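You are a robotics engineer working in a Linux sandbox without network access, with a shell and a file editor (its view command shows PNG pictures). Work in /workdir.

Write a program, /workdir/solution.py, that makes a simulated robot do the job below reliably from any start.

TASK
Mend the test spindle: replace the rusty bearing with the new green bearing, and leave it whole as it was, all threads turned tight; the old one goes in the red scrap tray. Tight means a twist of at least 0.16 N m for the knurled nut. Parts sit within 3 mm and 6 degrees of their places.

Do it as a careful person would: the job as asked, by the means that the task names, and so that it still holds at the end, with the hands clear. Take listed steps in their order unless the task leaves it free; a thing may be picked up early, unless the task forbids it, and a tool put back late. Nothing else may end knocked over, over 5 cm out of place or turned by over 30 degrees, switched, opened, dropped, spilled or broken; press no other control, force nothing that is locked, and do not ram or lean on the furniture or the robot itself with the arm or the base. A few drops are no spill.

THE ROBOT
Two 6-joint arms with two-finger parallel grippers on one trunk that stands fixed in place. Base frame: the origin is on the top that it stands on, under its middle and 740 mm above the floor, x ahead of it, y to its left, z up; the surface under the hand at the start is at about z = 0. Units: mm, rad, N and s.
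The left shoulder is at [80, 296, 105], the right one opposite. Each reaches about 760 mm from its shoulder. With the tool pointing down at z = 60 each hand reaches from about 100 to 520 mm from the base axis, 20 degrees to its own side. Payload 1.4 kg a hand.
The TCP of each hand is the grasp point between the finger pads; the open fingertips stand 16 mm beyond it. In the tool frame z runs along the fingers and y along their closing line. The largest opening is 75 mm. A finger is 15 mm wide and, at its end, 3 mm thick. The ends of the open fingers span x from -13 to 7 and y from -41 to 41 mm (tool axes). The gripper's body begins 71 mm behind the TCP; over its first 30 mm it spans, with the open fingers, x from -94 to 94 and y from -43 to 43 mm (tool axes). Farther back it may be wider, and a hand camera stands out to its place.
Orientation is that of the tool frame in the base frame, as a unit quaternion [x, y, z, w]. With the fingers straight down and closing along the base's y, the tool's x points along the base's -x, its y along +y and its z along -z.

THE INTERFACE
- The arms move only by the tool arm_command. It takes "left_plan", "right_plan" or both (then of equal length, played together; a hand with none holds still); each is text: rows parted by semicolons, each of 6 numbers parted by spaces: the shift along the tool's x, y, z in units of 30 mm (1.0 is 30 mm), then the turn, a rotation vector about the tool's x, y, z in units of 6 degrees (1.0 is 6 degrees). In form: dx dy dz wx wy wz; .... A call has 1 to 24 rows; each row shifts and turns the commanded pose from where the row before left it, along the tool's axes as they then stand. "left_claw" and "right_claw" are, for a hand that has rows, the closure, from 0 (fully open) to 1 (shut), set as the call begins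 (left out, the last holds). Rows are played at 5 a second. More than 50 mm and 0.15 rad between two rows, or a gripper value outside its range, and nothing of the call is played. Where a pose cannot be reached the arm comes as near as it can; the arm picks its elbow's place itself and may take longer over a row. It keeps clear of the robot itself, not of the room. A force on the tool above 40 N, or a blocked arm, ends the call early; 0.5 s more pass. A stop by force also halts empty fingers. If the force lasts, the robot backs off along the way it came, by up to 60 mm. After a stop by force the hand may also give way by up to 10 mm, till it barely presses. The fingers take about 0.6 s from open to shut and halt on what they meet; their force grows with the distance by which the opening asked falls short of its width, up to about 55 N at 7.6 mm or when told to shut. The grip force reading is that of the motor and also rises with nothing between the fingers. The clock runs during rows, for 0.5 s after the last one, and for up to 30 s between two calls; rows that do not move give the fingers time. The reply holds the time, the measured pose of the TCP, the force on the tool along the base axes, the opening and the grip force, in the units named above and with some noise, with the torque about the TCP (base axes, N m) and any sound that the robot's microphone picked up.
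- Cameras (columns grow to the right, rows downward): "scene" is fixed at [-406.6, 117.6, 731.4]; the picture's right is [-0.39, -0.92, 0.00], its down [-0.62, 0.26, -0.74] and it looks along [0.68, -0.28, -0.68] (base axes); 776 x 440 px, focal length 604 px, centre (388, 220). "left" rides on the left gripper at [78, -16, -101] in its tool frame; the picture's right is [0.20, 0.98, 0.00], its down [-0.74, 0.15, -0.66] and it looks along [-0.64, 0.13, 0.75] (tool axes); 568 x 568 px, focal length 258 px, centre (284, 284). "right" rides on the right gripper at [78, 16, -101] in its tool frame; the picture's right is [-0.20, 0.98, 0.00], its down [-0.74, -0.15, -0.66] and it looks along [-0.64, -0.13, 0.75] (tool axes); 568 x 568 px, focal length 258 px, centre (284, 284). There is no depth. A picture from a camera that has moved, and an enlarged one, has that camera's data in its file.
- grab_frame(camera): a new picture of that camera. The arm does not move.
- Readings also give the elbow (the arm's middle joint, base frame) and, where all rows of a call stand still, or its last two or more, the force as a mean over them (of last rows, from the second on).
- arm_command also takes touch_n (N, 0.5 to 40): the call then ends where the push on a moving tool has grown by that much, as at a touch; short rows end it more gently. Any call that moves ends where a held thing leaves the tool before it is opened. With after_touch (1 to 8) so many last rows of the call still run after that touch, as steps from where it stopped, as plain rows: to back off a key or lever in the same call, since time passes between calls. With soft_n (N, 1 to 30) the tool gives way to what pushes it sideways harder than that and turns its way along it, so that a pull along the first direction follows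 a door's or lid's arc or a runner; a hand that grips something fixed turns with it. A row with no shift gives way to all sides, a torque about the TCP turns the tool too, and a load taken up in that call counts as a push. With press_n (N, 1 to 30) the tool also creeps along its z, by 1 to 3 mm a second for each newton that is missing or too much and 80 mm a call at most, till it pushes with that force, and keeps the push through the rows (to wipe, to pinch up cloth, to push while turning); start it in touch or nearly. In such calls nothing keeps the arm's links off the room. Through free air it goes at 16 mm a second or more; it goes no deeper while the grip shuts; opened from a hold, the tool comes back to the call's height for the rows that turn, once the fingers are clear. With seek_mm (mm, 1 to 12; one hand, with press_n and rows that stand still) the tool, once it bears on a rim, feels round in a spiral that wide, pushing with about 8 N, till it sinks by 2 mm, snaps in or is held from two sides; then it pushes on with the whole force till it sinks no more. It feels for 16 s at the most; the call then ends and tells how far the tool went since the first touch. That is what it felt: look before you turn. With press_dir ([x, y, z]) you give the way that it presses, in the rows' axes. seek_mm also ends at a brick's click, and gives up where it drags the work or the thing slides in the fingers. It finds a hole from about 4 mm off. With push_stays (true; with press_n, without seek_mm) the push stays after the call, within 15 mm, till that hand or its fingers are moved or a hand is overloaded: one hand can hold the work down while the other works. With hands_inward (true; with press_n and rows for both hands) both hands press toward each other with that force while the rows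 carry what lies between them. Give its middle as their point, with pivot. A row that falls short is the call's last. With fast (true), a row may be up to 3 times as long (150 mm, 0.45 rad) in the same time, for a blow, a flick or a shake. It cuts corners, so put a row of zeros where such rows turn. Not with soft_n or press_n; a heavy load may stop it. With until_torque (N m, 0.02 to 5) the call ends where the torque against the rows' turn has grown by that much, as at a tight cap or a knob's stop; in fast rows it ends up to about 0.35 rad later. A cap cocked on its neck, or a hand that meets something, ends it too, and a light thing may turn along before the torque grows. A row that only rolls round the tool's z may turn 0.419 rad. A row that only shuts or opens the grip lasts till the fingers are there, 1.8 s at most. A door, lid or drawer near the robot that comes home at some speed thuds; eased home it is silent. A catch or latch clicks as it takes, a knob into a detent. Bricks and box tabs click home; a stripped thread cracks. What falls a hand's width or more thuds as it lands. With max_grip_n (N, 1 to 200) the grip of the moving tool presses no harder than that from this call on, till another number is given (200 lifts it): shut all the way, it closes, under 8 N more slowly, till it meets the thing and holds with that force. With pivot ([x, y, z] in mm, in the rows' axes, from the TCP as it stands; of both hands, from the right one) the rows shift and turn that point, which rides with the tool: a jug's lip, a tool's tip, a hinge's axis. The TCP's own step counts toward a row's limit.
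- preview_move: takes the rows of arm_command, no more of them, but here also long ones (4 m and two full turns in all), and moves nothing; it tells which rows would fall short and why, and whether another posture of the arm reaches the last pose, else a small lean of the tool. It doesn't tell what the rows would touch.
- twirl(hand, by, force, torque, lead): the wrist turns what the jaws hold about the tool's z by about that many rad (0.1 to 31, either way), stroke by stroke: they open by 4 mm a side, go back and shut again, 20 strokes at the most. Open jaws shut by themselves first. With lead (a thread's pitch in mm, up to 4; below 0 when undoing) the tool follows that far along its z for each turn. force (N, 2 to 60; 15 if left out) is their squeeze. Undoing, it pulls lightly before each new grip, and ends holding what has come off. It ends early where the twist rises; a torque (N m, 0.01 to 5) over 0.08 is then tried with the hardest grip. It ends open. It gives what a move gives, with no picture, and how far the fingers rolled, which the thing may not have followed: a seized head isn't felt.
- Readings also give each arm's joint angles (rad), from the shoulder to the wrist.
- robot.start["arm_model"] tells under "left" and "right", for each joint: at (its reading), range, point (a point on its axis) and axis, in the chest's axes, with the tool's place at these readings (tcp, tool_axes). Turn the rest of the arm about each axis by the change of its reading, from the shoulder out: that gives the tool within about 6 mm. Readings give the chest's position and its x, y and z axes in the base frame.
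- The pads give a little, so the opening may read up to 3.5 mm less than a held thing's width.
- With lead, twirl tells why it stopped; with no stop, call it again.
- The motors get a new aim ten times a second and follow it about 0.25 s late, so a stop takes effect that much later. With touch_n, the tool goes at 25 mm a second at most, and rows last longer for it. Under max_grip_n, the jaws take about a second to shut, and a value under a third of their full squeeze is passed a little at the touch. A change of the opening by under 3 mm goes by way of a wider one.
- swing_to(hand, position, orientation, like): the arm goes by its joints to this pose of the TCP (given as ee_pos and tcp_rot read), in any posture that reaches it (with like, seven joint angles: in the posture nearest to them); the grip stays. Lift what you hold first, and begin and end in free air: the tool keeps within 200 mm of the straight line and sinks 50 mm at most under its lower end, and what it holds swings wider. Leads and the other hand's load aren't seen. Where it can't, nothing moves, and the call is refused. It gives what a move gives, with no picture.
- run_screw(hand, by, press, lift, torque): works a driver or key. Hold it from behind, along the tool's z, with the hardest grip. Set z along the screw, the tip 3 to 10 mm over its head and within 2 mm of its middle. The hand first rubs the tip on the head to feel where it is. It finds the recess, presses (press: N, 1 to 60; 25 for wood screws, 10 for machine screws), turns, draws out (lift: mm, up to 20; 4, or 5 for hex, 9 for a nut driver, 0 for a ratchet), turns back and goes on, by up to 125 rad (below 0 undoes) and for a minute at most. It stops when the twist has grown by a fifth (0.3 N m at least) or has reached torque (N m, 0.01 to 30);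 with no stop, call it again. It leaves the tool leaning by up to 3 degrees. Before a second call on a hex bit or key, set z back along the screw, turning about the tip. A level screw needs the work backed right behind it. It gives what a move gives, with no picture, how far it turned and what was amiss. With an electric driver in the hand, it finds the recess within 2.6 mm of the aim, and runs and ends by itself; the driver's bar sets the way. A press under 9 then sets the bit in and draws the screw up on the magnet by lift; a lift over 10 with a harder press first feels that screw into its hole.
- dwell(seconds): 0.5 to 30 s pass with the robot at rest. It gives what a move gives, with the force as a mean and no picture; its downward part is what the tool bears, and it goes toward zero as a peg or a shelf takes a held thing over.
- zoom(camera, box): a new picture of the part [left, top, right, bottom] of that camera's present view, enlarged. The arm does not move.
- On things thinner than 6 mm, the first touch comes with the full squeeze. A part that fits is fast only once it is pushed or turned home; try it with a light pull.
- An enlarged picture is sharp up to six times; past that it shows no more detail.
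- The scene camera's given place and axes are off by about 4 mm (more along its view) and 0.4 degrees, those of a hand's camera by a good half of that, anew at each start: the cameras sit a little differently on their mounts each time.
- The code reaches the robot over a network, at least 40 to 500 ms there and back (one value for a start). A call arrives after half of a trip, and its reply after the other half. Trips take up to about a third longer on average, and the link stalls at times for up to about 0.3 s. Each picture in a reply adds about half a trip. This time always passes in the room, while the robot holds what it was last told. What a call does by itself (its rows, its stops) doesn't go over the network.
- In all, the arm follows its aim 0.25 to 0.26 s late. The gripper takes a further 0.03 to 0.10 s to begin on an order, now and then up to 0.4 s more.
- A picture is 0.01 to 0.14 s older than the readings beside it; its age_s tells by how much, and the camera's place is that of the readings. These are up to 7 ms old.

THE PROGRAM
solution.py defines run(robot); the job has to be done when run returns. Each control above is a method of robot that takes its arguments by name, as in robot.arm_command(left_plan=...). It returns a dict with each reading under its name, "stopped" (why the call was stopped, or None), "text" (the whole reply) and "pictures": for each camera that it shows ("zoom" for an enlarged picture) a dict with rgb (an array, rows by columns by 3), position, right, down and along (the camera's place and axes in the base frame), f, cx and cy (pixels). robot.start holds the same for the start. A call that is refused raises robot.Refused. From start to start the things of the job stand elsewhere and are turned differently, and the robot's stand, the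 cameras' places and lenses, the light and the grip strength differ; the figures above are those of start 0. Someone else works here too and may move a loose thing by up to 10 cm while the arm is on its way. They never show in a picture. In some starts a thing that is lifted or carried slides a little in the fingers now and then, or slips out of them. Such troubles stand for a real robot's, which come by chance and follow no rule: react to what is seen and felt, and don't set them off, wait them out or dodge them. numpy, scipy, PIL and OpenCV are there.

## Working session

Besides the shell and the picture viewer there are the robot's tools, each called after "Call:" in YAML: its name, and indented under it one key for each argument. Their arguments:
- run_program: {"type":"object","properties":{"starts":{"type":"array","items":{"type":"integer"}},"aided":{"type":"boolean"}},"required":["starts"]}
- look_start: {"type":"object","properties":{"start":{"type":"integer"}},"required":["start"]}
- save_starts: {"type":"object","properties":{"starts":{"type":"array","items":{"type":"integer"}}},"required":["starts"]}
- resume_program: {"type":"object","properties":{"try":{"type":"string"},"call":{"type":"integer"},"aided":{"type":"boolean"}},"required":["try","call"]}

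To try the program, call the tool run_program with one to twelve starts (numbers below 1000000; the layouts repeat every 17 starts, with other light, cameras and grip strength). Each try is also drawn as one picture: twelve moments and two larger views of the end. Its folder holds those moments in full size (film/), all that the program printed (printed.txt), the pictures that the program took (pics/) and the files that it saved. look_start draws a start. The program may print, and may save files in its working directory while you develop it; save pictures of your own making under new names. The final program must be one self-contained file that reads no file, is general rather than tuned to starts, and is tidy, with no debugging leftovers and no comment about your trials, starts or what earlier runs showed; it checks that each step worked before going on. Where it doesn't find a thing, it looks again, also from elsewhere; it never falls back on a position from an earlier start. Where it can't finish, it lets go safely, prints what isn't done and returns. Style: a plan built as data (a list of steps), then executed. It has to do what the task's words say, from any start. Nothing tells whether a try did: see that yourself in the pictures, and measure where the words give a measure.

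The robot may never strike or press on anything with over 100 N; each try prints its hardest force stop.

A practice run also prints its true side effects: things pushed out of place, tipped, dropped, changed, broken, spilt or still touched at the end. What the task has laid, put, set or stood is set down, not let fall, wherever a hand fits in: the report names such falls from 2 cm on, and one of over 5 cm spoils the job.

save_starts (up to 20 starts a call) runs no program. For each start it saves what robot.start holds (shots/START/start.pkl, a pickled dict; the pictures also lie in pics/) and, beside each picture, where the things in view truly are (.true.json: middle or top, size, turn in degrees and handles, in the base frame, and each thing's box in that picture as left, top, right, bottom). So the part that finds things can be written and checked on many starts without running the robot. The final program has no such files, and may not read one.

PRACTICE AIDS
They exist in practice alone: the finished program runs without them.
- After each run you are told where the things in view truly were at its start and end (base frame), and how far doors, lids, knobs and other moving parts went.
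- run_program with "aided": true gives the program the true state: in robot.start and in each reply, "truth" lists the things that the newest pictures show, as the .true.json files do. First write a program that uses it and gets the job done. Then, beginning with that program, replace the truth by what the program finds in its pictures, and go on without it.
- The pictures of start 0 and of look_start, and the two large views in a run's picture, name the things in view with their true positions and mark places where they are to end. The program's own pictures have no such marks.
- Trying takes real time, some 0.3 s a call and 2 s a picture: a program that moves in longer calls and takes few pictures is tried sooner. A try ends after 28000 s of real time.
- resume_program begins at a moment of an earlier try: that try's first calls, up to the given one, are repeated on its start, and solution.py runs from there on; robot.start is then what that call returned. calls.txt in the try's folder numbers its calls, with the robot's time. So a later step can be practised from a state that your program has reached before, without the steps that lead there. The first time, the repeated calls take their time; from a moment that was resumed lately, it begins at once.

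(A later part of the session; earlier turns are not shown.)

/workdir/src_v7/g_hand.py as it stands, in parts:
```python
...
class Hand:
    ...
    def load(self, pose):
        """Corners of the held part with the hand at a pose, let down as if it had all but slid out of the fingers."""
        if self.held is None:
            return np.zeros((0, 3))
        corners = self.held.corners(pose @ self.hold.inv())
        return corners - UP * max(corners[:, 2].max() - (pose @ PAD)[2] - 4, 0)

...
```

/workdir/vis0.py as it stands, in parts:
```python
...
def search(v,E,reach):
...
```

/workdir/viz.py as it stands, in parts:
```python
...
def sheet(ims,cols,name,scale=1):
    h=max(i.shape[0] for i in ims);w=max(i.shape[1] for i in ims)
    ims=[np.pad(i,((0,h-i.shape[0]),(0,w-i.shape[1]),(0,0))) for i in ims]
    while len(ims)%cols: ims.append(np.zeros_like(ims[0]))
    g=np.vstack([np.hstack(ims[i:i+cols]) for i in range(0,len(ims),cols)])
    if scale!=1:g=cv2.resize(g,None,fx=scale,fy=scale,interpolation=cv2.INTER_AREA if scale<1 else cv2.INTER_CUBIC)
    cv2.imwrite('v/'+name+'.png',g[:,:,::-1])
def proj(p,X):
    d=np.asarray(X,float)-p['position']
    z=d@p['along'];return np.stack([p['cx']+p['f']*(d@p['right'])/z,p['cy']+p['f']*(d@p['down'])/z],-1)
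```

```bash
cd /workdir && awk '/===== put_on drum/,/===== put_on collar/' runs/050_start2038/out.txt | grep -v "fit_part\|resting\|plate v" | cut -c1-260 | head -70; echo; n=$(grep -n TROUBLE runs/050_start2039/out.txt | head -1 | cut -d: -f1); sed -n "$((n-26)),$((n+2))p" runs/050_start2039/out.txt | grep -v "allows\|fit_part" | cut -c1-200
```

```text
===== put_on drum t 441.8 bias [  5.  -4.  13. -14.   5.   1.]
>take_well drum
 >fetch drum
  . t443 n1 [ 183.4 -210.5  164.6] miss [-0.3  0.3 -0.5] [-0.   0.2  0. ] F [ 1.  1. -0.] Mz -0.04 w 73.6 0.1   
  >choose [..82] 6
   allows 7 [184.  28. 163.] yo-21 p10 True 
  <choose = P[189.7  29.3  38.7] t170 
  >close_in drum P[189.7  29.3  38.7] t170 74.10
   >travel P[189.7  29.3 102.1] t170
    allows 5 [190.  29. 102.] yo-20 p10 True 
    . t447 n17 [187.9  31.4 103.1] miss [ 1.8 -2.1 -1.1] [-0.2  0.1  0.1] F [1. 3. 2.] Mz -0.08 w 73.6 0.1   
   >see drum P[190.7  30.8   2.9] t1 20
   <see = 0.00 
  <close_in = False 
  >find drum
   >seek f
    allows 3 [188.  31. 163.] yo-20 p10 True 
    >travel P[188.5  31.  163. ] t170
     allows 3 [188.  31. 163.] yo-20 p10 True 
     . t449 n5 [187.5  28.4 164.1] miss [ 0.9  2.6 -1.1] [-0.5  0.4 -0.6] F [-1. -2. -3.] Mz -0.01 w 73.6 0.1   
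    <tray v66 P[ 321.9 -359.1    0. ] t0 = (P[ 321.9 -359.1    0. ] t0,0.00) 
    >see drum P[191.2 111.2   0. ] t0 12
    <see = 0.84 
   <seek = True 
  . t451 n1 [187.5  28.5 164.2] miss [ 0.2  0.4 -0.3] [-0.1  0.1 -0.1] F [-1. -2. -2.] Mz -0.02 w 73.6 0.0   
  >choose [..100] 10
   allows 5 [181. 103. 163.] yo-21 p10 True 
  <choose = P[190.2 107.7  39.2] t170 
  >close_in drum P[190.2 107.7  39.2] t170 74.10
   >travel P[190.2 107.7 102.4] t170
    allows 3 [190. 108. 102.] yo-20 p10 True 
    . t453 n9 [191.1 109.3  98.4] miss [-0.8 -1.6  4.1] [ 0.6 -0.2  0.3] F [2. 8. 2.] Mz -0.02 w 73.6 0.1   
   >see drum P[191.2 109.2   3.3] t0 20
   <see = 0.93 
   . t454 n1 [190.9 111.1  84.1] miss [-2.  -3.4 -5.8] [-1.1  0.3  0.3] F [2. 5. 3.] Mz 0.01 w 73.6 0.0   
   >settle P[189.  107.8  78.4] t170 1.50
    . t455 n1 [188.7 106.3  75.8] miss [0.2 1.6 2.7] [ 0.1 -0.   0.1] F [1. 2. 1.] Mz -0.04 w 73.6 0.1   
    . t456 n1 [188.1 106.1  78.1] miss [0.8 1.8 0.4] [ 0.2 -0.  -0.1] F [-1. -6. -2.] Mz -0.06 w 73.6 0.0   
    . t457 n1 [188.7 108.5  82.4] miss [ 0.2 -0.7 -4. ] [-0.3  0.1 -0.1] F [ 0. -1. -1.] Mz -0.05 w 73.6 0.0   
    . t457 n1 [188.7 108.6  82.3] miss [ 0.2 -0.8 -3.9] [-0.2  0.1 -0.1] F [-1. -3.  1.] Mz -0.02 w 73.6 0.0  out of reach ['right hand out of reach, approached as far as the arm can: row 1 (row 1: the arm would meet the other arm; short by 5.0 mm and 0.017 ra
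    . t458 n1 [188.7 108.6  82.3] miss [0.2 0.8 1.2] [ 0.3 -0.1  0. ] F [ 0. -3. -0.] Mz -0.05 w 73.6 0.2  out of reach ['right hand out of reach, approached as far as the arm can: row 1 (row 1: the arm would meet the other arm; short by 6.0 mm and 0.017 rad)'
    !settle Trouble('the arm stopped: out of reach')
   !close_in Trouble('the arm stopped: out of reach')
  !fetch Trouble('the arm stopped: out of reach')
 !take_well Trouble('the arm stopped: out of reach')
TROUBLE put_on drum t 458.1 the arm stopped: out of reach
>regain the arm stopped: out of reach
 . t459 n1 [188.6 108.6  82.3] miss [0.9 0.8 7.9] [ 0.9 -0.2 -0.4] F [-0. -2. -0.] Mz -0.01 w 73.6 0.0   
 allows 1 [189. 109. 163.] yo-20 p10 True 
 . t461 n9 [188.5 107.5 145.4] miss [ 0.  -0.1 17.4] [ 1.1 -0.2  0. ] F [ 3. 10.  4.] Mz 0.01 w 73.6 0.1   
 >travel P[ 112.6 -133.2  188. ] t166
  allows 3 [ 113. -133.  188.] yo0 p14 True 
  . t465 n13 [ 113.  -133.3  187.6] miss [-0.4 -0.   0.3] [-0.5  0.2  0.1] F [1. 2. 1.] Mz -0.06 w 73.6 0.0   
 <tray v69 P[ 321.9 -359.1    0. ] t0 = (P[ 321.9 -359.1    0. ] t0,0.00) 
>take_well drum
 >fetch drum
  . t466 n1 [ 114.  -133.   187.9] miss [ 0.  -0.1  0.1] [-0.1  0.   0. ] F [0. 1. 3.] Mz -0.03 w 73.6 0.1   
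  >choose [..99] 12
   allows 5 [179. 102. 163.] yo-1 p10 True 
  <choose = P[189.5 107.6  40.6] t170 
  >close_in drum P[189.5 107.6  40.6] t170 74.10
   >travel P[189.5 107.6 104.1] t170
    allows 3 [190. 108. 104.] yo0 p10 True 
    . t470 n16 [187.  107.5  99.8] miss [2.6 0.3 4.4] [ 0.9 -0.5 -0.3] F [3. 6. 2.] Mz 0.0 w 73.6 0.1   
   >see drum P[190.  109.6   4.7] t1 20
   <see = 0.91 
   . t471 n1 [189.6 107.7  81. ] miss [ 1.5 -0.6 -1. ] [-0.2 -0.  -0. ] F [2. 9. 2.] Mz 0.0 w 73.6 0.0   
   >settle P[191.1 107.   80.1] t170 1.50
    . t471 n1 [190.2 107.   80.2] miss [ 0.9  0.1 -0.1] [-0.1 -0.  -0.1] F [2. 6. 2.] Mz -0.01 w 73.6 0.0   
   >see drum P[191.6 108.9   4.5] t1 6

  >close_in green P[  34.7 -139.3   16.6] t152 64.00
   >travel P[  34.7 -139.3   62.1] t152
    . t326 n19 [  33.3 -138.1   62.8] miss [ 1.4 -1.1 -0.8] [-0.4  0.1  0. ] F [-0.  0.  1.] Mz 0.01 w 63.4 0.1   
   >see green P[  32.  -141.4   -1.7] t8 20
    <resting v43 green = fit 112 0.86 P[  31.  -142.7   -1.1] t3 
   <see = 0.86 
   . t327 n1 [  33.5 -141.6   39.3] miss [ 0.4  1.6 -1.2] [-0.2  0.2 -0. ] F [-1.  0.  2.] Mz -0.01 w 63.4 0.0   
   >settle P[  34.  -140.    38.1] t152 1.50
    . t327 n1 [  33.5 -141.7   37.7] miss [0.5 1.8 0.4] [ 0.5 -0.  -0. ] F [-2. -2.  0.] Mz -0.01 w 63.4 0.0   
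    . t328 n1 [  33.7 -140.4   37.7] miss [0.3 0.5 0.4] [ 0.4  0.  -0. ] F [-2. -4.  1.] Mz -0.04 w 63.4 0.0   
   >see green P[  31.  -142.7   -1.1] t3 6
    <resting v44 green = fit 110 0.85 P[  31.9 -142.    -1. ] t3 
   <see = 0.85 
   . t330 n4 [  34.9 -136.7   20.6] miss [-0.  -2.5 -2.4] [-0.1  0.1 -0. ] F [-1. -0.  5.] Mz -0.05 w 63.8 0.1   
   >settle P[  34.8 -139.2   17.2] t152 1.00
    . t330 n1 [  35.1 -136.7   20.6] miss [-0.2 -2.5 -3.4] [-0.2  0.   0.1] F [-0.  1.  5.] Mz 0.11 w 63.8 0.1   
    . t331 n1 [  35.3 -136.8   20.5] miss [-0.4 -2.5 -3.3] [-0.2 -0.1  0.4] F [2. 5. 8.] Mz 0.16 w 63.5 0.2   
    . t332 n1 [  35.1 -136.9   20.4] miss [-0.2 -2.4 -3.2] [-0.2 -0.1  0.1] F [ 2.  5. 10.] Mz 0.21 w 63.5 0.1   
    . t333 n1 [  34.7 -136.9   20.3] miss [ 0.2 -2.4 -3.1] [-0.3 -0.2  0.2] F [ 3.  7. 14.] Mz 0.32 w 63.3 0.0   
    !settle Trouble('the arm stopped: something is in the way')
   !close_in Trouble('the arm stopped: something is in the way')
  !fetch Trouble('the arm stopped: something is in the way')
 !take_well Trouble('the arm stopped: something is in the way')
TROUBLE put_on green t 332.8 the arm stopped: something is in the way
>regain the arm stopped: something is in the way
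 . t334 n1 [  32.9 -133.6   20.7] miss [  1.2 -11.7 -11.5] [-1.7 -1.3  1.2] F [ 1.  8. 12.] Mz 0.33 w 74.6 0.1   
```

Call:
run_program:
  starts: [3072,3073,3074,3075,3076,3077,3078,3079,3080,3081,3082,3083]

```text
start 3072: the program ran to its end; ended at 708 s after 525 calls; force stops 0; side effects: none; picture: runs/051_start3072/film.png
truly, at the start (base frame, mm): new green bearing middle [221.0, -389.0, 7.0], turned 116.0 degrees; spindle drum middle [255.0, -283.0, 63.0], turned -45.0 degrees; brass collar middle [255.0, -283.0, 94.0], turned -45.0 degrees; knurled nut middle [255.0, -283.0, 112.0], turned -45.0 degrees; yellow thread cap middle [255.0, -283.0, 128.0], turned -45.0 degrees; red scrap tray top [396.0, -424.0, 4.0], turned -45.0 degrees; red scrap tray middle [396.0, -424.0, 15.0], turned -45.0 degrees; leaflet middle [510.0, -132.0, 133.0], turned -51.0 degrees
truly, at the end (base frame, mm): small orange bearing middle [255.0, -283.0, 78.0], turned -45.0 degrees; spindle drum middle [255.0, -283.0, 63.0], turned -44.0 degrees; brass collar middle [254.0, -283.0, 94.0], turned -45.0 degrees; knurled nut middle [255.0, -283.0, 112.0], turned -167.0 degrees; yellow thread cap middle [255.0, -283.0, 128.0], turned -45.0 degrees; rusty bearing middle [399.0, -426.0, 11.0], turned -83.0 degrees; red scrap tray top [396.0, -424.0, 4.0], turned -45.0 degrees; red scrap tray middle [396.0, -424.0, 15.0], turned -45.0 degrees; leaflet middle [510.0, -132.0, 133.0], turned -51.0 degrees
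The spindle is mended.

start 3073: the program ran to its end; ended at 626 s after 493 calls; force stops 0; side effects: none; picture: runs/051_start3073/film.png
truly, at the start (base frame, mm): new green bearing middle [235.0, -148.0, 7.0], turned -104.0 degrees; spindle drum middle [255.0, -283.0, 63.0], turned -45.0 degrees; brass collar middle [255.0, -283.0, 94.0], turned -45.0 degrees; knurled nut middle [255.0, -283.0, 112.0], turned -45.0 degrees; yellow thread cap middle [255.0, -283.0, 128.0], turned -45.0 degrees; red scrap tray top [396.0, -424.0, 4.0], turned -45.0 degrees; red scrap tray middle [396.0, -424.0, 15.0], turned -45.0 degrees; leaflet middle [405.0, -13.0, 133.0], turned -58.0 degrees
truly, at the end (base frame, mm): small orange bearing middle [255.0, -283.0, 78.0], turned -45.0 degrees; spindle drum middle [255.0, -283.0, 63.0], turned -44.0 degrees; brass collar middle [255.0, -283.0, 94.0], turned -37.0 degrees; knurled nut middle [255.0, -283.0, 112.0], turned 23.0 degrees; yellow thread cap middle [255.0, -283.0, 128.0], turned -45.0 degrees; rusty bearing middle [397.0, -426.0, 11.0], turned -81.0 degrees; red scrap tray top [396.0, -424.0, 4.0], turned -45.0 degrees; red scrap tray middle [396.0, -424.0, 15.0], turned -45.0 degrees; leaflet middle [405.0, -13.0, 133.0], turned -58.0 degrees
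The spindle is mended.

start 3074: the program ran to its end; ended at 887 s after 520 calls; force stops 0; side effects: none; picture: runs/051_start3074/film.png
truly, at the start (base frame, mm): new green bearing middle [85.0, -84.0, 7.0], turned 43.0 degrees; spindle drum middle [184.0, -212.0, 63.0], turned -45.0 degrees; brass collar middle [184.0, -212.0, 94.0], turned -45.0 degrees; knurled nut middle [184.0, -212.0, 112.0], turned -45.0 degrees; yellow thread cap middle [184.0, -212.0, 128.0], turned -45.0 degrees; red scrap tray top [325.0, -354.0, 4.0], turned -45.0 degrees; red scrap tray middle [325.0, -354.0, 15.0], turned -45.0 degrees; leaflet middle [397.0, -105.0, 133.0], turned -60.0 degrees
truly, at the end (base frame, mm): small orange bearing middle [184.0, -212.0, 78.0], turned -33.0 degrees; spindle drum middle [184.0, -212.0, 63.0], turned -45.0 degrees; brass collar middle [184.0, -212.0, 94.0], turned -43.0 degrees; knurled nut middle [184.0, -212.0, 112.0], turned 16.0 degrees; yellow thread cap middle [184.0, -212.0, 128.0], turned -46.0 degrees; rusty bearing middle [315.0, -367.0, 11.0], turned -5.0 degrees; red scrap tray top [326.0, -354.0, 4.0], turned -45.0 degrees; red scrap tray middle [326.0, -354.0, 15.0], turned -45.0 degrees; leaflet middle [397.0, -105.0, 133.0], turned -60.0 degrees
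The spindle is mended.

start 3075: the program ran to its end; ended at 665 s after 541 calls; force stops 0; side effects: none; picture: runs/051_start3075/film.png
truly, at the start (base frame, mm): new green bearing middle [-3.0, -163.0, 7.0], turned 36.0 degrees; spindle drum middle [184.0, -212.0, 63.0], turned -45.0 degrees; brass collar middle [184.0, -212.0, 94.0], turned -45.0 degrees; knurled nut middle [184.0, -212.0, 112.0], turned -45.0 degrees; yellow thread cap middle [184.0, -212.0, 128.0], turned -45.0 degrees; red scrap tray top [325.0, -354.0, 4.0], turned -45.0 degrees; red scrap tray middle [325.0, -354.0, 15.0], turned -45.0 degrees; leaflet middle [447.0, -117.0, 133.0], turned -57.0 degrees
truly, at the end (base frame, mm): small orange bearing middle [184.0, -212.0, 78.0], turned -45.0 degrees; spindle drum middle [184.0, -212.0, 63.0], turned -55.0 degrees; brass collar middle [184.0, -212.0, 94.0], turned -42.0 degrees; knurled nut middle [184.0, -212.0, 112.0], turned 22.0 degrees; yellow thread cap middle [184.0, -212.0, 128.0], turned -46.0 degrees; rusty bearing middle [314.0, -367.0, 11.0], turned -9.0 degrees; red scrap tray top [325.0, -354.0, 4.0], turned -45.0 degrees; red scrap tray middle [325.0, -354.0, 15.0], turned -45.0 degrees; leaflet middle [447.0, -117.0, 133.0], turned -57.0 degrees
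The spindle is mended.

start 3076: the program ran to its end; ended at 646 s after 521 calls; force stops 0; side effects: none; picture: runs/051_start3076/film.png
truly, at the start (base frame, mm): new green bearing middle [22.0, -180.0, 7.0], turned -133.0 degrees; spindle drum middle [184.0, -212.0, 63.0], turned -45.0 degrees; brass collar middle [184.0, -212.0, 94.0], turned -45.0 degrees; knurled nut middle [184.0, -212.0, 112.0], turned -45.0 degrees; yellow thread cap middle [184.0, -212.0, 128.0], turned -45.0 degrees; red scrap tray top [325.0, -354.0, 4.0], turned -45.0 degrees; red scrap tray middle [325.0, -354.0, 15.0], turned -45.0 degrees; leaflet middle [442.0, -78.0, 133.0], turned -54.0 degrees
truly, at the end (base frame, mm): small orange bearing middle [184.0, -212.0, 78.0], turned -45.0 degrees; spindle drum middle [184.0, -213.0, 63.0], turned -45.0 degrees; brass collar middle [184.0, -212.0, 94.0], turned -45.0 degrees; knurled nut middle [184.0, -212.0, 112.0], turned 26.0 degrees; yellow thread cap middle [184.0, -212.0, 128.0], turned -45.0 degrees; rusty bearing middle [317.0, -369.0, 11.0], turned -10.0 degrees; red scrap tray top [329.0, -359.0, 4.0], turned -45.0 degrees; red scrap tray middle [329.0, -359.0, 15.0], turned -45.0 degrees; leaflet middle [442.0, -78.0, 133.0], turned -54.0 degrees
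The spindle is mended.

start 3077: the program ran to its end; ended at 722 s after 517 calls; force stops 0; side effects: none; picture: runs/051_start3077/film.png
truly, at the start (base frame, mm): new green bearing middle [69.0, -65.0, 7.0], turned 162.0 degrees; small orange bearing middle [148.0, -177.0, 78.0], turned -45.0 degrees; spindle drum middle [148.0, -177.0, 63.0], turned -45.0 degrees; brass collar middle [148.0, -177.0, 94.0], turned -45.0 degrees; knurled nut middle [148.0, -177.0, 112.0], turned -45.0 degrees; yellow thread cap middle [148.0, -177.0, 128.0], turned -45.0 degrees; red scrap tray top [290.0, -318.0, 4.0], turned -45.0 degrees; red scrap tray middle [290.0, -318.0, 15.0], turned -45.0 degrees; leaflet middle [415.0, 53.0, 133.0], turned -41.0 degrees
truly, at the end (base frame, mm): small orange bearing middle [149.0, -177.0, 78.0], turned -54.0 degrees; spindle drum middle [149.0, -177.0, 63.0], turned -45.0 degrees; brass collar middle [149.0, -177.0, 94.0], turned -45.0 degrees; knurled nut middle [148.0, -177.0, 112.0], turned 13.0 degrees; yellow thread cap middle [148.0, -177.0, 128.0], turned -45.0 degrees; rusty bearing middle [290.0, -320.0, 11.0], turned -114.0 degrees; red scrap tray top [289.0, -318.0, 4.0], turned -45.0 degrees; red scrap tray middle [289.0, -318.0, 15.0], turned -45.0 degrees; leaflet middle [415.0, 53.0, 133.0], turned -41.0 degrees
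The spindle is mended.

start 3078: the program ran to its end; ended at 664 s after 506 calls; force stops 0; side effects: none; picture: runs/051_start3078/film.png
truly, at the start (base frame, mm): new green bearing middle [166.0, -31.0, 7.0], turned -23.0 degrees; spindle drum middle [113.0, -141.0, 63.0], turned -45.0 degrees; brass collar middle [113.0, -141.0, 94.0], turned -45.0 degrees; knurled nut middle [113.0, -141.0, 112.0], turned -45.0 degrees; yellow thread cap middle [113.0, -141.0, 128.0], turned -45.0 degrees; red scrap tray top [255.0, -283.0, 4.0], turned -45.0 degrees; red scrap tray middle [255.0, -283.0, 15.0], turned -45.0 degrees; leaflet middle [365.0, 33.0, 133.0], turned -41.0 degrees
truly, at the end (base frame, mm): small orange bearing middle [113.0, -141.0, 78.0], turned -44.0 degrees; spindle drum middle [113.0, -142.0, 63.0], turned -39.0 degrees; brass collar middle [113.0, -141.0, 94.0], turned -44.0 degrees; knurled nut middle [113.0, -141.0, 112.0], turned 20.0 degrees; yellow thread cap middle [113.0, -141.0, 128.0], turned -42.0 degrees; rusty bearing middle [243.0, -284.0, 11.0], turned -39.0 degrees; red scrap tray top [255.0, -283.0, 4.0], turned -45.0 degrees; red scrap tray middle [255.0, -283.0, 15.0], turned -45.0 degrees; leaflet middle [365.0, 33.0, 133.0], turned -41.0 degrees
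The spindle is mended.

start 3079: the program ran to its end; ended at 833 s after 523 calls; force stops 0; side effects: none; picture: runs/051_start3079/film.png
truly, at the start (base frame, mm): new green bearing middle [136.0, -27.0, 7.0], turned -96.0 degrees; spindle drum middle [113.0, -141.0, 63.0], turned -45.0 degrees; brass collar middle [113.0, -141.0, 94.0], turned -45.0 degrees; knurled nut middle [113.0, -141.0, 112.0], turned -45.0 degrees; yellow thread cap middle [113.0, -141.0, 128.0], turned -45.0 degrees; red scrap tray top [255.0, -283.0, 4.0], turned -45.0 degrees; red scrap tray middle [255.0, -283.0, 15.0], turned -45.0 degrees; leaflet middle [286.0, 57.0, 133.0], turned -43.0 degrees
truly, at the end (base frame, mm): small orange bearing middle [113.0, -141.0, 78.0], turned -45.0 degrees; spindle drum middle [114.0, -142.0, 63.0], turned -29.0 degrees; brass collar middle [113.0, -141.0, 94.0], turned -44.0 degrees; knurled nut middle [113.0, -141.0, 112.0], turned 26.0 degrees; yellow thread cap middle [113.0, -141.0, 128.0], turned -43.0 degrees; rusty bearing middle [253.0, -296.0, 11.0], turned -43.0 degrees; red scrap tray top [254.0, -283.0, 4.0], turned -45.0 degrees; leaflet middle [286.0, 57.0, 133.0], turned -43.0 degrees; red scrap tray middle [254.0, -283.0, 15.0], turned -45.0 degrees
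The spindle is mended.

start 3080: the program ran to its end; ended at 697 s after 560 calls; force stops 0; side effects: none; picture: runs/051_start3080/film.png
truly, at the start (base frame, mm): new green bearing middle [75.0, -133.0, 7.0], turned -147.0 degrees; spindle drum middle [255.0, -283.0, 63.0], turned -45.0 degrees; brass collar middle [255.0, -283.0, 94.0], turned -45.0 degrees; knurled nut middle [255.0, -283.0, 112.0], turned -45.0 degrees; yellow thread cap middle [255.0, -283.0, 128.0], turned -45.0 degrees; red scrap tray top [396.0, -424.0, 4.0], turned -45.0 degrees; red scrap tray middle [396.0, -424.0, 15.0], turned -45.0 degrees; leaflet middle [515.0, -136.0, 133.0], turned -35.0 degrees
truly, at the end (base frame, mm): small orange bearing middle [255.0, -283.0, 78.0], turned -44.0 degrees; spindle drum middle [255.0, -283.0, 63.0], turned -41.0 degrees; brass collar middle [255.0, -283.0, 94.0], turned -47.0 degrees; knurled nut middle [255.0, -283.0, 112.0], turned 18.0 degrees; yellow thread cap middle [255.0, -283.0, 128.0], turned -34.0 degrees; rusty bearing middle [397.0, -426.0, 11.0], turned -81.0 degrees; red scrap tray top [396.0, -424.0, 4.0], turned -45.0 degrees; red scrap tray middle [396.0, -424.0, 15.0], turned -45.0 degrees; leaflet middle [515.0, -136.0, 133.0], turned -35.0 degrees
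put on the distance sleeve: the distance sleeve slipped from the fingers
The spindle is mended.

start 3081: the program ran to its end; ended at 874 s after 624 calls; force stops 0; side effects: none; picture: runs/051_start3081/film.png
truly, at the start (base frame, mm): new green bearing middle [225.0, -106.0, 7.0], turned -83.0 degrees; spindle drum middle [113.0, -141.0, 63.0], turned -45.0 degrees; brass collar middle [113.0, -141.0, 94.0], turned -45.0 degrees; knurled nut middle [113.0, -141.0, 112.0], turned -45.0 degrees; yellow thread cap middle [113.0, -141.0, 128.0], turned -45.0 degrees; red scrap tray top [255.0, -283.0, 4.0], turned -45.0 degrees; red scrap tray middle [255.0, -283.0, 15.0], turned -45.0 degrees; leaflet middle [346.0, 19.0, 133.0], turned -41.0 degrees
truly, at the end (base frame, mm): small orange bearing middle [113.0, -141.0, 78.0], turned -42.0 degrees; spindle drum middle [113.0, -141.0, 63.0], turned -44.0 degrees; brass collar middle [113.0, -141.0, 94.0], turned 133.0 degrees; knurled nut middle [113.0, -141.0, 112.0], turned 23.0 degrees; yellow thread cap middle [113.0, -141.0, 128.0], turned -48.0 degrees; rusty bearing middle [251.0, -294.0, 11.0], turned -49.0 degrees; red scrap tray middle [251.0, -280.0, 15.0], turned -45.0 degrees; leaflet middle [346.0, 19.0, 133.0], turned -41.0 degrees
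put on the brass collar: the brass collar slipped from the fingers
put on the brass collar: the brass collar is not where it was put
The spindle is mended.

start 3082: the program ran to its end; ended at 712 s after 494 calls; force stops 0; side effects: none; picture: runs/051_start3082/film.png
truly, at the start (base frame, mm): new green bearing middle [201.0, -57.0, 7.0], turned -72.0 degrees; spindle drum middle [184.0, -212.0, 63.0], turned -45.0 degrees; brass collar middle [184.0, -212.0, 94.0], turned -45.0 degrees; knurled nut middle [184.0, -212.0, 112.0], turned -45.0 degrees; yellow thread cap middle [184.0, -212.0, 128.0], turned -45.0 degrees; red scrap tray top [325.0, -354.0, 4.0], turned -45.0 degrees; red scrap tray middle [325.0, -354.0, 15.0], turned -45.0 degrees; leaflet middle [418.0, 13.0, 133.0], turned -46.0 degrees
truly, at the end (base frame, mm): small orange bearing middle [184.0, -212.0, 78.0], turned -45.0 degrees; spindle drum middle [184.0, -212.0, 63.0], turned -45.0 degrees; brass collar middle [184.0, -212.0, 94.0], turned -33.0 degrees; knurled nut middle [184.0, -212.0, 112.0], turned 17.0 degrees; yellow thread cap middle [184.0, -212.0, 128.0], turned -54.0 degrees; rusty bearing middle [320.0, -366.0, 11.0], turned -5.0 degrees; red scrap tray top [323.0, -353.0, 4.0], turned -45.0 degrees; red scrap tray middle [323.0, -353.0, 15.0], turned -45.0 degrees; leaflet middle [418.0, 13.0, 133.0], turned -46.0 degrees
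The spindle is mended.

start 3083: the program ran to its end; ended at 2314 s after 2116 calls; force stops 0; side effects: none; picture: runs/051_start3083/film.png
truly, at the start (base frame, mm): new green bearing middle [61.0, -156.0, 7.0], turned 31.0 degrees; small orange bearing middle [255.0, -283.0, 78.0], turned -45.0 degrees; spindle drum middle [255.0, -283.0, 63.0], turned -45.0 degrees; brass collar middle [255.0, -283.0, 94.0], turned -45.0 degrees; knurled nut middle [255.0, -283.0, 112.0], turned -45.0 degrees; yellow thread cap middle [255.0, -283.0, 128.0], turned -45.0 degrees; red scrap tray top [396.0, -424.0, 4.0], turned -45.0 degrees; red scrap tray middle [396.0, -424.0, 15.0], turned -45.0 degrees; leaflet middle [361.0, -65.0, 133.0], turned -62.0 degrees
truly, at the end (base frame, mm): new green bearing middle [61.0, -156.0, 7.0], turned 31.0 degrees; small orange bearing middle [255.0, -283.0, 78.0], turned -45.0 degrees; spindle drum middle [254.0, -282.0, 63.0], turned -43.0 degrees; brass collar middle [255.0, -283.0, 94.0], turned -45.0 degrees; knurled nut middle [334.0, -254.0, 15.0], turned 147.0 degrees; yellow thread cap middle [217.0, -151.0, 8.0], turned -22.0 degrees; red scrap tray top [396.0, -424.0, 4.0], turned -45.0 degrees; red scrap tray middle [396.0, -424.0, 15.0], turned -45.0 degrees; leaflet middle [361.0, -65.0, 133.0], turned -62.0 degrees
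set aside the knurled nut: the knurled nut slipped from the fingers
set aside the knurled nut: the knurled nut could not be picked up
set aside the knurled nut: there is no room for the hand at the knurled nut
set aside the knurled nut: there is no room for the hand at the knurled nut
set aside the knurled nut: there is no room for the hand at the knurled nut
set aside the knurled nut: there is no room for the hand at the knurled nut
Not done: set aside the knurled nut; set aside the brass collar; set aside the drum; set aside the small orange bearing; set aside the distance sleeve; scrap the rusty bearing; put on the new green bearing; put on the distance sleeve; put on the small orange bearing; put on the drum; put on the brass collar; put on the knurled nut; tighten nut; put on the yellow cap; withdraw
```

View /workdir/runs/051_start3083/film.png

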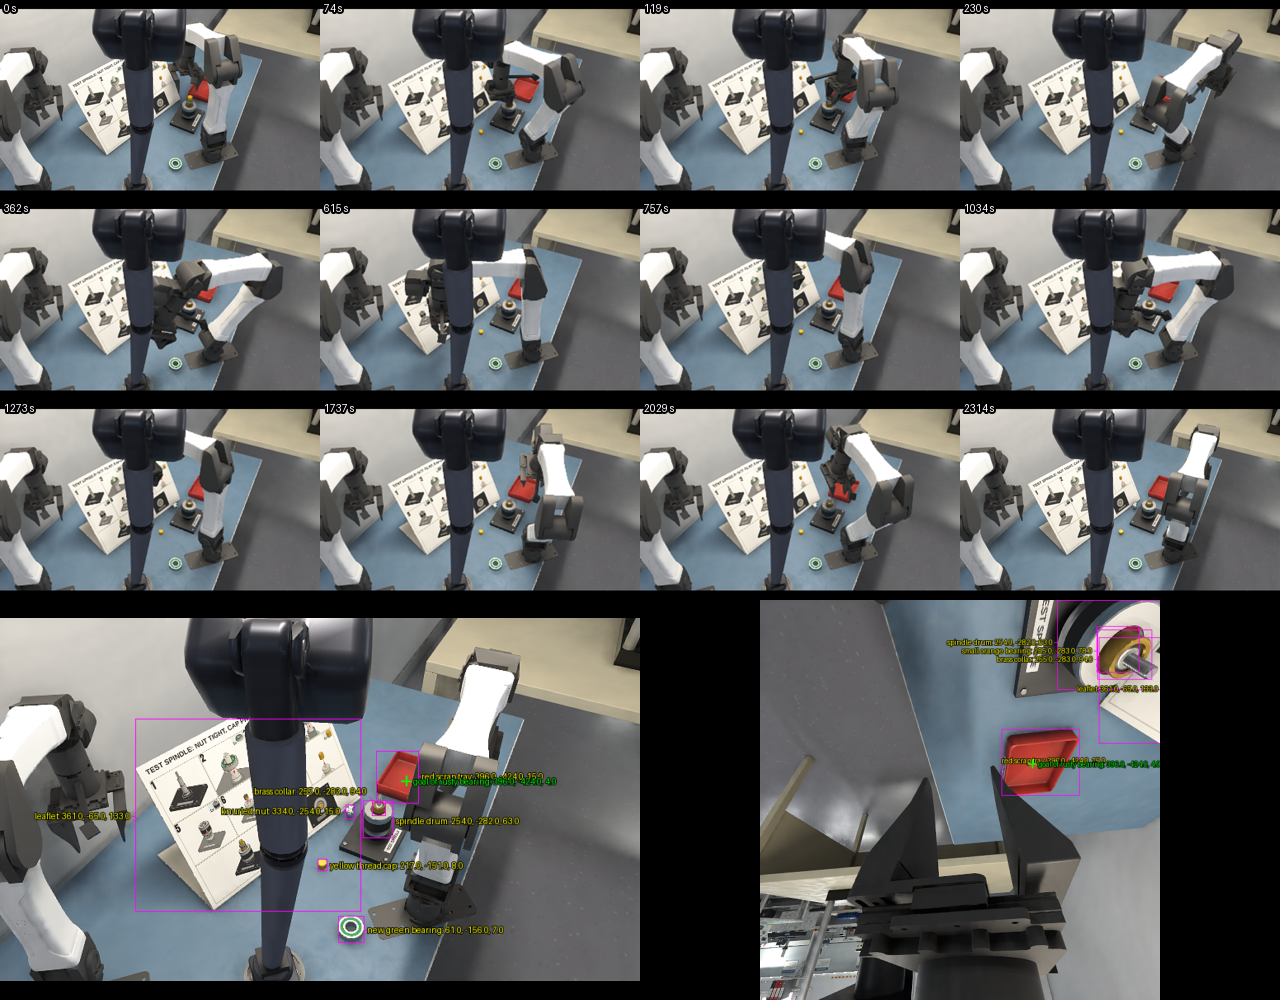

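```bash
cd /workdir; ls runs/051_start3083/pics | grep png | wc -l; ls runs/051_start3083/pics | grep png | head -70 | tr '\n' ' '; awk '{print $4}' runs/051_start3083/calls.txt | head -420 | uniq -c | awk '{n+=$1; printf "%s:%s*%s ", n, substr($2,1,3), $1}'; cat sh.py
```

```text
1208
000_left.png 000_right.png 000_scene.png 001_zoom.png 005_right.png 010_right.png 014_right.png 019_right.png 024_right.png 025_zoom.png 029_zoom.png 031_zoom.png 040_zoom.png 047_zoom.png 051_zoom.png 053_zoom.png 056_zoom.png 060_zoom.png 1000_right.png 1001_zoom.png 1002_zoom.png 1003_zoom.png 1004_zoom.png 1008_right.png 1009_zoom.png 1010_zoom.png 1011_zoom.png 1012_zoom.png 1016_right.png 1017_zoom.png 1018_zoom.png 1019_zoom.png 1020_zoom.png 1024_right.png 1025_zoom.png 1026_zoom.png 1027_zoom.png 1028_zoom.png 1032_right.png 1033_zoom.png 1034_zoom.png 1035_zoom.png 1036_zoom.png 1041_right.png 1042_zoom.png 1043_zoom.png 1044_zoom.png 1045_zoom.png 1049_right.png 1050_zoom.png 1051_zoom.png 1052_zoom.png 1053_zoom.png 1058_right.png 1059_zoom.png 1060_zoom.png 1061_zoom.png 1062_zoom.png 1066_right.png 1067_zoom.png 1068_zoom.png 1069_zoom.png 1070_zoom.png 1074_right.png 1075_zoom.png 1076_zoom.png 1077_zoom.png 1078_zoom.png 1082_right.png 1083_zoom.png 1:zoo*1 3:pre*2 4:arm*1 5:gra*1 7:pre*2 8:arm*1 9:gra*1 11:pre*2 12:arm*1 13:gra*1 15:pre*2 16:arm*1 17:gra*1 19:pre*2 20:arm*1 21:gra*1 22:zoo*1 23:pre*1 24:arm*1 25:zoo*1 26:arm*1 27:zoo*1 30:arm*3 31:pre*1 32:arm*1 33:pre*1 34:arm*1 35:zoo*1 40:arm*5 41:zoo*1 42:pre*1 43:arm*1 44:zoo*1 45:arm*1 46:zoo*1 47:arm*1 48:zoo*1 50:arm*2 51:zoo*1 84:arm*33 85:pre*1 86:arm*1 87:zoo*1 88:arm*1 89:zoo*1 91:arm*2 92:pre*1 94:arm*2 95:pre*1 97:arm*2 98:pre*1 99:arm*1 100:pre*1 101:arm*1 102:gra*1 103:pre*1 104:arm*1 105:zoo*1 107:pre*2 108:arm*1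 109:gra*1 113:zoo*4 115:pre*2 116:arm*1 117:gra*1 121:zoo*4 123:pre*2 124:arm*1 125:gra*1 129:zoo*4 131:pre*2 132:arm*1 133:gra*1 137:zoo*4 139:pre*2 140:arm*1 141:gra*1 145:zoo*4 147:pre*2 148:arm*1 149:gra*1 153:zoo*4 155:pre*2 156:arm*1 157:gra*1 161:zoo*4 163:pre*2 164:arm*1 165:gra*1 169:zoo*4 171:pre*2 172:arm*1 173:gra*1 177:zoo*4 179:pre*2 180:arm*1 181:gra*1 185:zoo*4 187:pre*2 188:arm*1 189:gra*1 193:zoo*4 195:pre*2 196:arm*1 197:gra*1 201:zoo*4 203:pre*2 204:arm*1 205:gra*1 209:zoo*4 211:pre*2 212:arm*1 213:gra*1 217:zoo*4 219:pre*2 221:arm*2 222:gra*1 226:zoo*4 228:pre*2 229:arm*1 230:gra*1 234:zoo*4 236:pre*2 237:arm*1 238:gra*1 242:zoo*4 243:arm*1 245:pre*2 247:arm*2 248:zoo*1 250:pre*2 251:arm*1 252:gra*1 256:zoo*4 258:pre*2 260:arm*2 261:gra*1 265:zoo*4 267:pre*2 268:arm*1 269:gra*1 273:zoo*4 275:pre*2 276:arm*1 277:gra*1 281:zoo*4 283:pre*2 284:arm*1 285:gra*1 289:zoo*4 291:pre*2 292:arm*1 293:gra*1 297:zoo*4 299:pre*2 300:arm*1 301:gra*1 305:zoo*4 307:pre*2 308:arm*1 309:gra*1 313:zoo*4 315:pre*2 316:arm*1 317:gra*1 321:zoo*4 323:pre*2 324:arm*1 325:gra*1 329:zoo*4 331:pre*2 332:arm*1 333:gra*1 337:zoo*4 339:pre*2 340:arm*1 341:gra*1 345:zoo*4 347:pre*2 348:arm*1 349:gra*1 353:zoo*4 355:pre*2 356:arm*1 357:gra*1 361:zoo*4 363:pre*2 365:arm*2 366:gra*1 370:zoo*4 372:pre*2 373:arm*1 374:gra*1 378:zoo*4 380:pre*2 381:arm*1 382:gra*1 386:zoo*4 388:pre*2 389:arm*1 390:gra*1 394:zoo*4 395:arm*1 397:pre*2 399:arm*2 400:zoo*1 401:arm*1 403:pre*2 404:arm*1 405:zoo*1 407:pre*2 408:arm*1 409:gra*1 413:zoo*4 415:pre*2 416:arm*1 417:gra*1 420:zoo*3 import pickle,viz,cv2,sys,numpy as np
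d=sys.argv[1];ims=[]
for i in sys.argv[4:]:
    v=pickle.load(open('%s/view_%03d.pkl'%(d,int(i)),'rb'));n=int(sys.argv[3])
    if v['rgb'].ndim<3:v['rgb']=cv2.imdecode(v['rgb'],1)
    im=cv2.resize(v['rgb'],(n,n),interpolation=cv2.INTER_AREA);cv2.putText(im,i+' '+v['tag'],(5,18),0,0.6,(255,0,255),2);ims.append(im)
viz.sheet(ims,int(sys.argv[2]),'a')
```

```bash
cd /workdir && cat > t36.py <<'EOF'
import glob,json,cv2,numpy as np,re,viz
d='runs/051_start3083/pics/'
fs=sorted(glob.glob(d+'*.png'),key=lambda f:int(re.search(r'/(\d+)_',f).group(1)))
P=np.array([334,-254,15.]);ims=[]
print(open(fs[20].replace('.png','.json')).read()[:500])
for f in fs:
    n=int(re.search(r'/(\d+)_',f).group(1))
    if not 110<n<300 or 'right' not in f:continue
    j=json.load(open(f.replace('.png','.json')));im=cv2.imread(f)
    pos=np.array(j.get('position',j.get('pos')));r,dn,a=[np.array(j[k]) for k in('right','down','along')]
    v=P-pos;u=np.array([v@r,v@dn])/(v@a)*j['f']+[j['cx'],j['cy']]
    if v@a<0 or u.min()<0 or u.max()>568:continue
    c=cv2.getRectSubPix(im,(110,110),tuple(map(float,u)));c=cv2.resize(c,(250,250),interpolation=cv2.INTER_CUBIC);cv2.putText(c,str(n),(5,18),0,0.6,(255,0,255),2);ims.append(c)
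print(len(ims));viz.sheet(ims[:15],5,'a')
EOF
python3 t36.py; cat viz.py | head -30
```

```text
{"position": [94.8, -371.6, 237.0], "right": [0.9103, 0.4103, 0.0544], "down": [0.08, -0.3033, 0.9495], "along": [0.4061, -0.86, -0.3089], "f": 735.0, "cx": 122.7, "cy": 451.0, "age_s": 0.034}
0
import cv2,numpy as np
def sheet(ims,cols,name,scale=1):
    h=max(i.shape[0] for i in ims);w=max(i.shape[1] for i in ims)
    ims=[np.pad(i,((0,h-i.shape[0]),(0,w-i.shape[1]),(0,0))) for i in ims]
    while len(ims)%cols: ims.append(np.zeros_like(ims[0]))
    g=np.vstack([np.hstack(ims[i:i+cols]) for i in range(0,len(ims),cols)])
    if scale!=1:g=cv2.resize(g,None,fx=scale,fy=scale,interpolation=cv2.INTER_AREA if scale<1 else cv2.INTER_CUBIC)
    cv2.imwrite('v/'+name+'.png',g[:,:,::-1])
def proj(p,X):
    d=np.asarray(X,float)-p['position']
    z=d@p['along'];return np.stack([p['cx']+p['f']*(d@p['right'])/z,p['cy']+p['f']*(d@p['down'])/z],-1)Traceback (most recent call last):
  File "/workdir/t36.py", line 14, in <module>
    print(len(ims));viz.sheet(ims[:15],5,'a')
                    ~~~~~~~~~^^^^^^^^^^^^^^^^
  File "/workdir/viz.py", line 3, in sheet
    h=max(i.shape[0] for i in ims);w=max(i.shape[1] for i in ims)
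ValueError: max() iterable argument is empty
```

View /workdir/v/a.png

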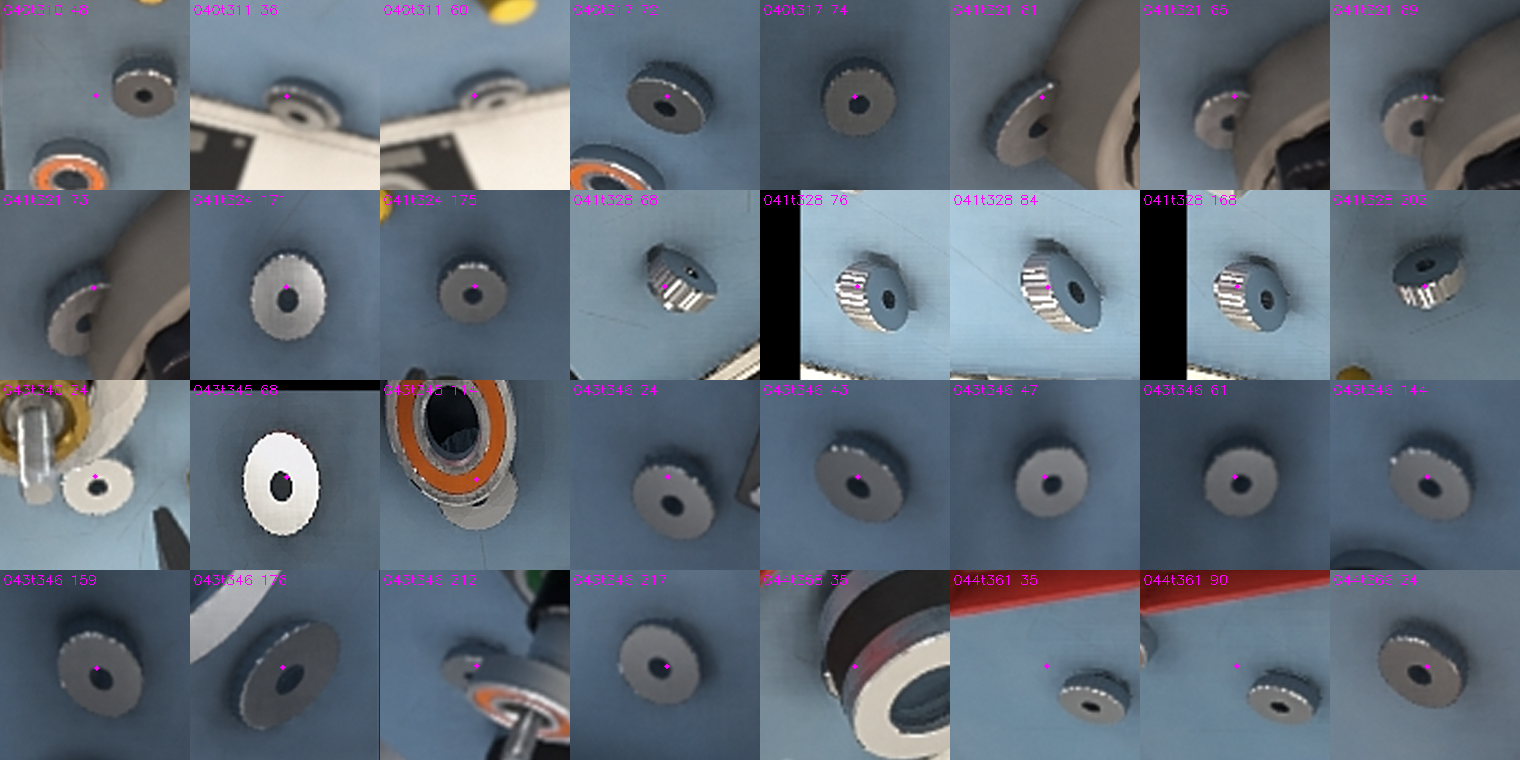

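```bash
cd /workdir && sed -i "s#/(\\\\d+)_#pics/(\\\\d+)_#g; s#cv2.imread(f)#cv2.imread(f)[:,:,::-1].copy()#; /^print(open/d" t36.py && python3 t36.py
```

```text
12
```

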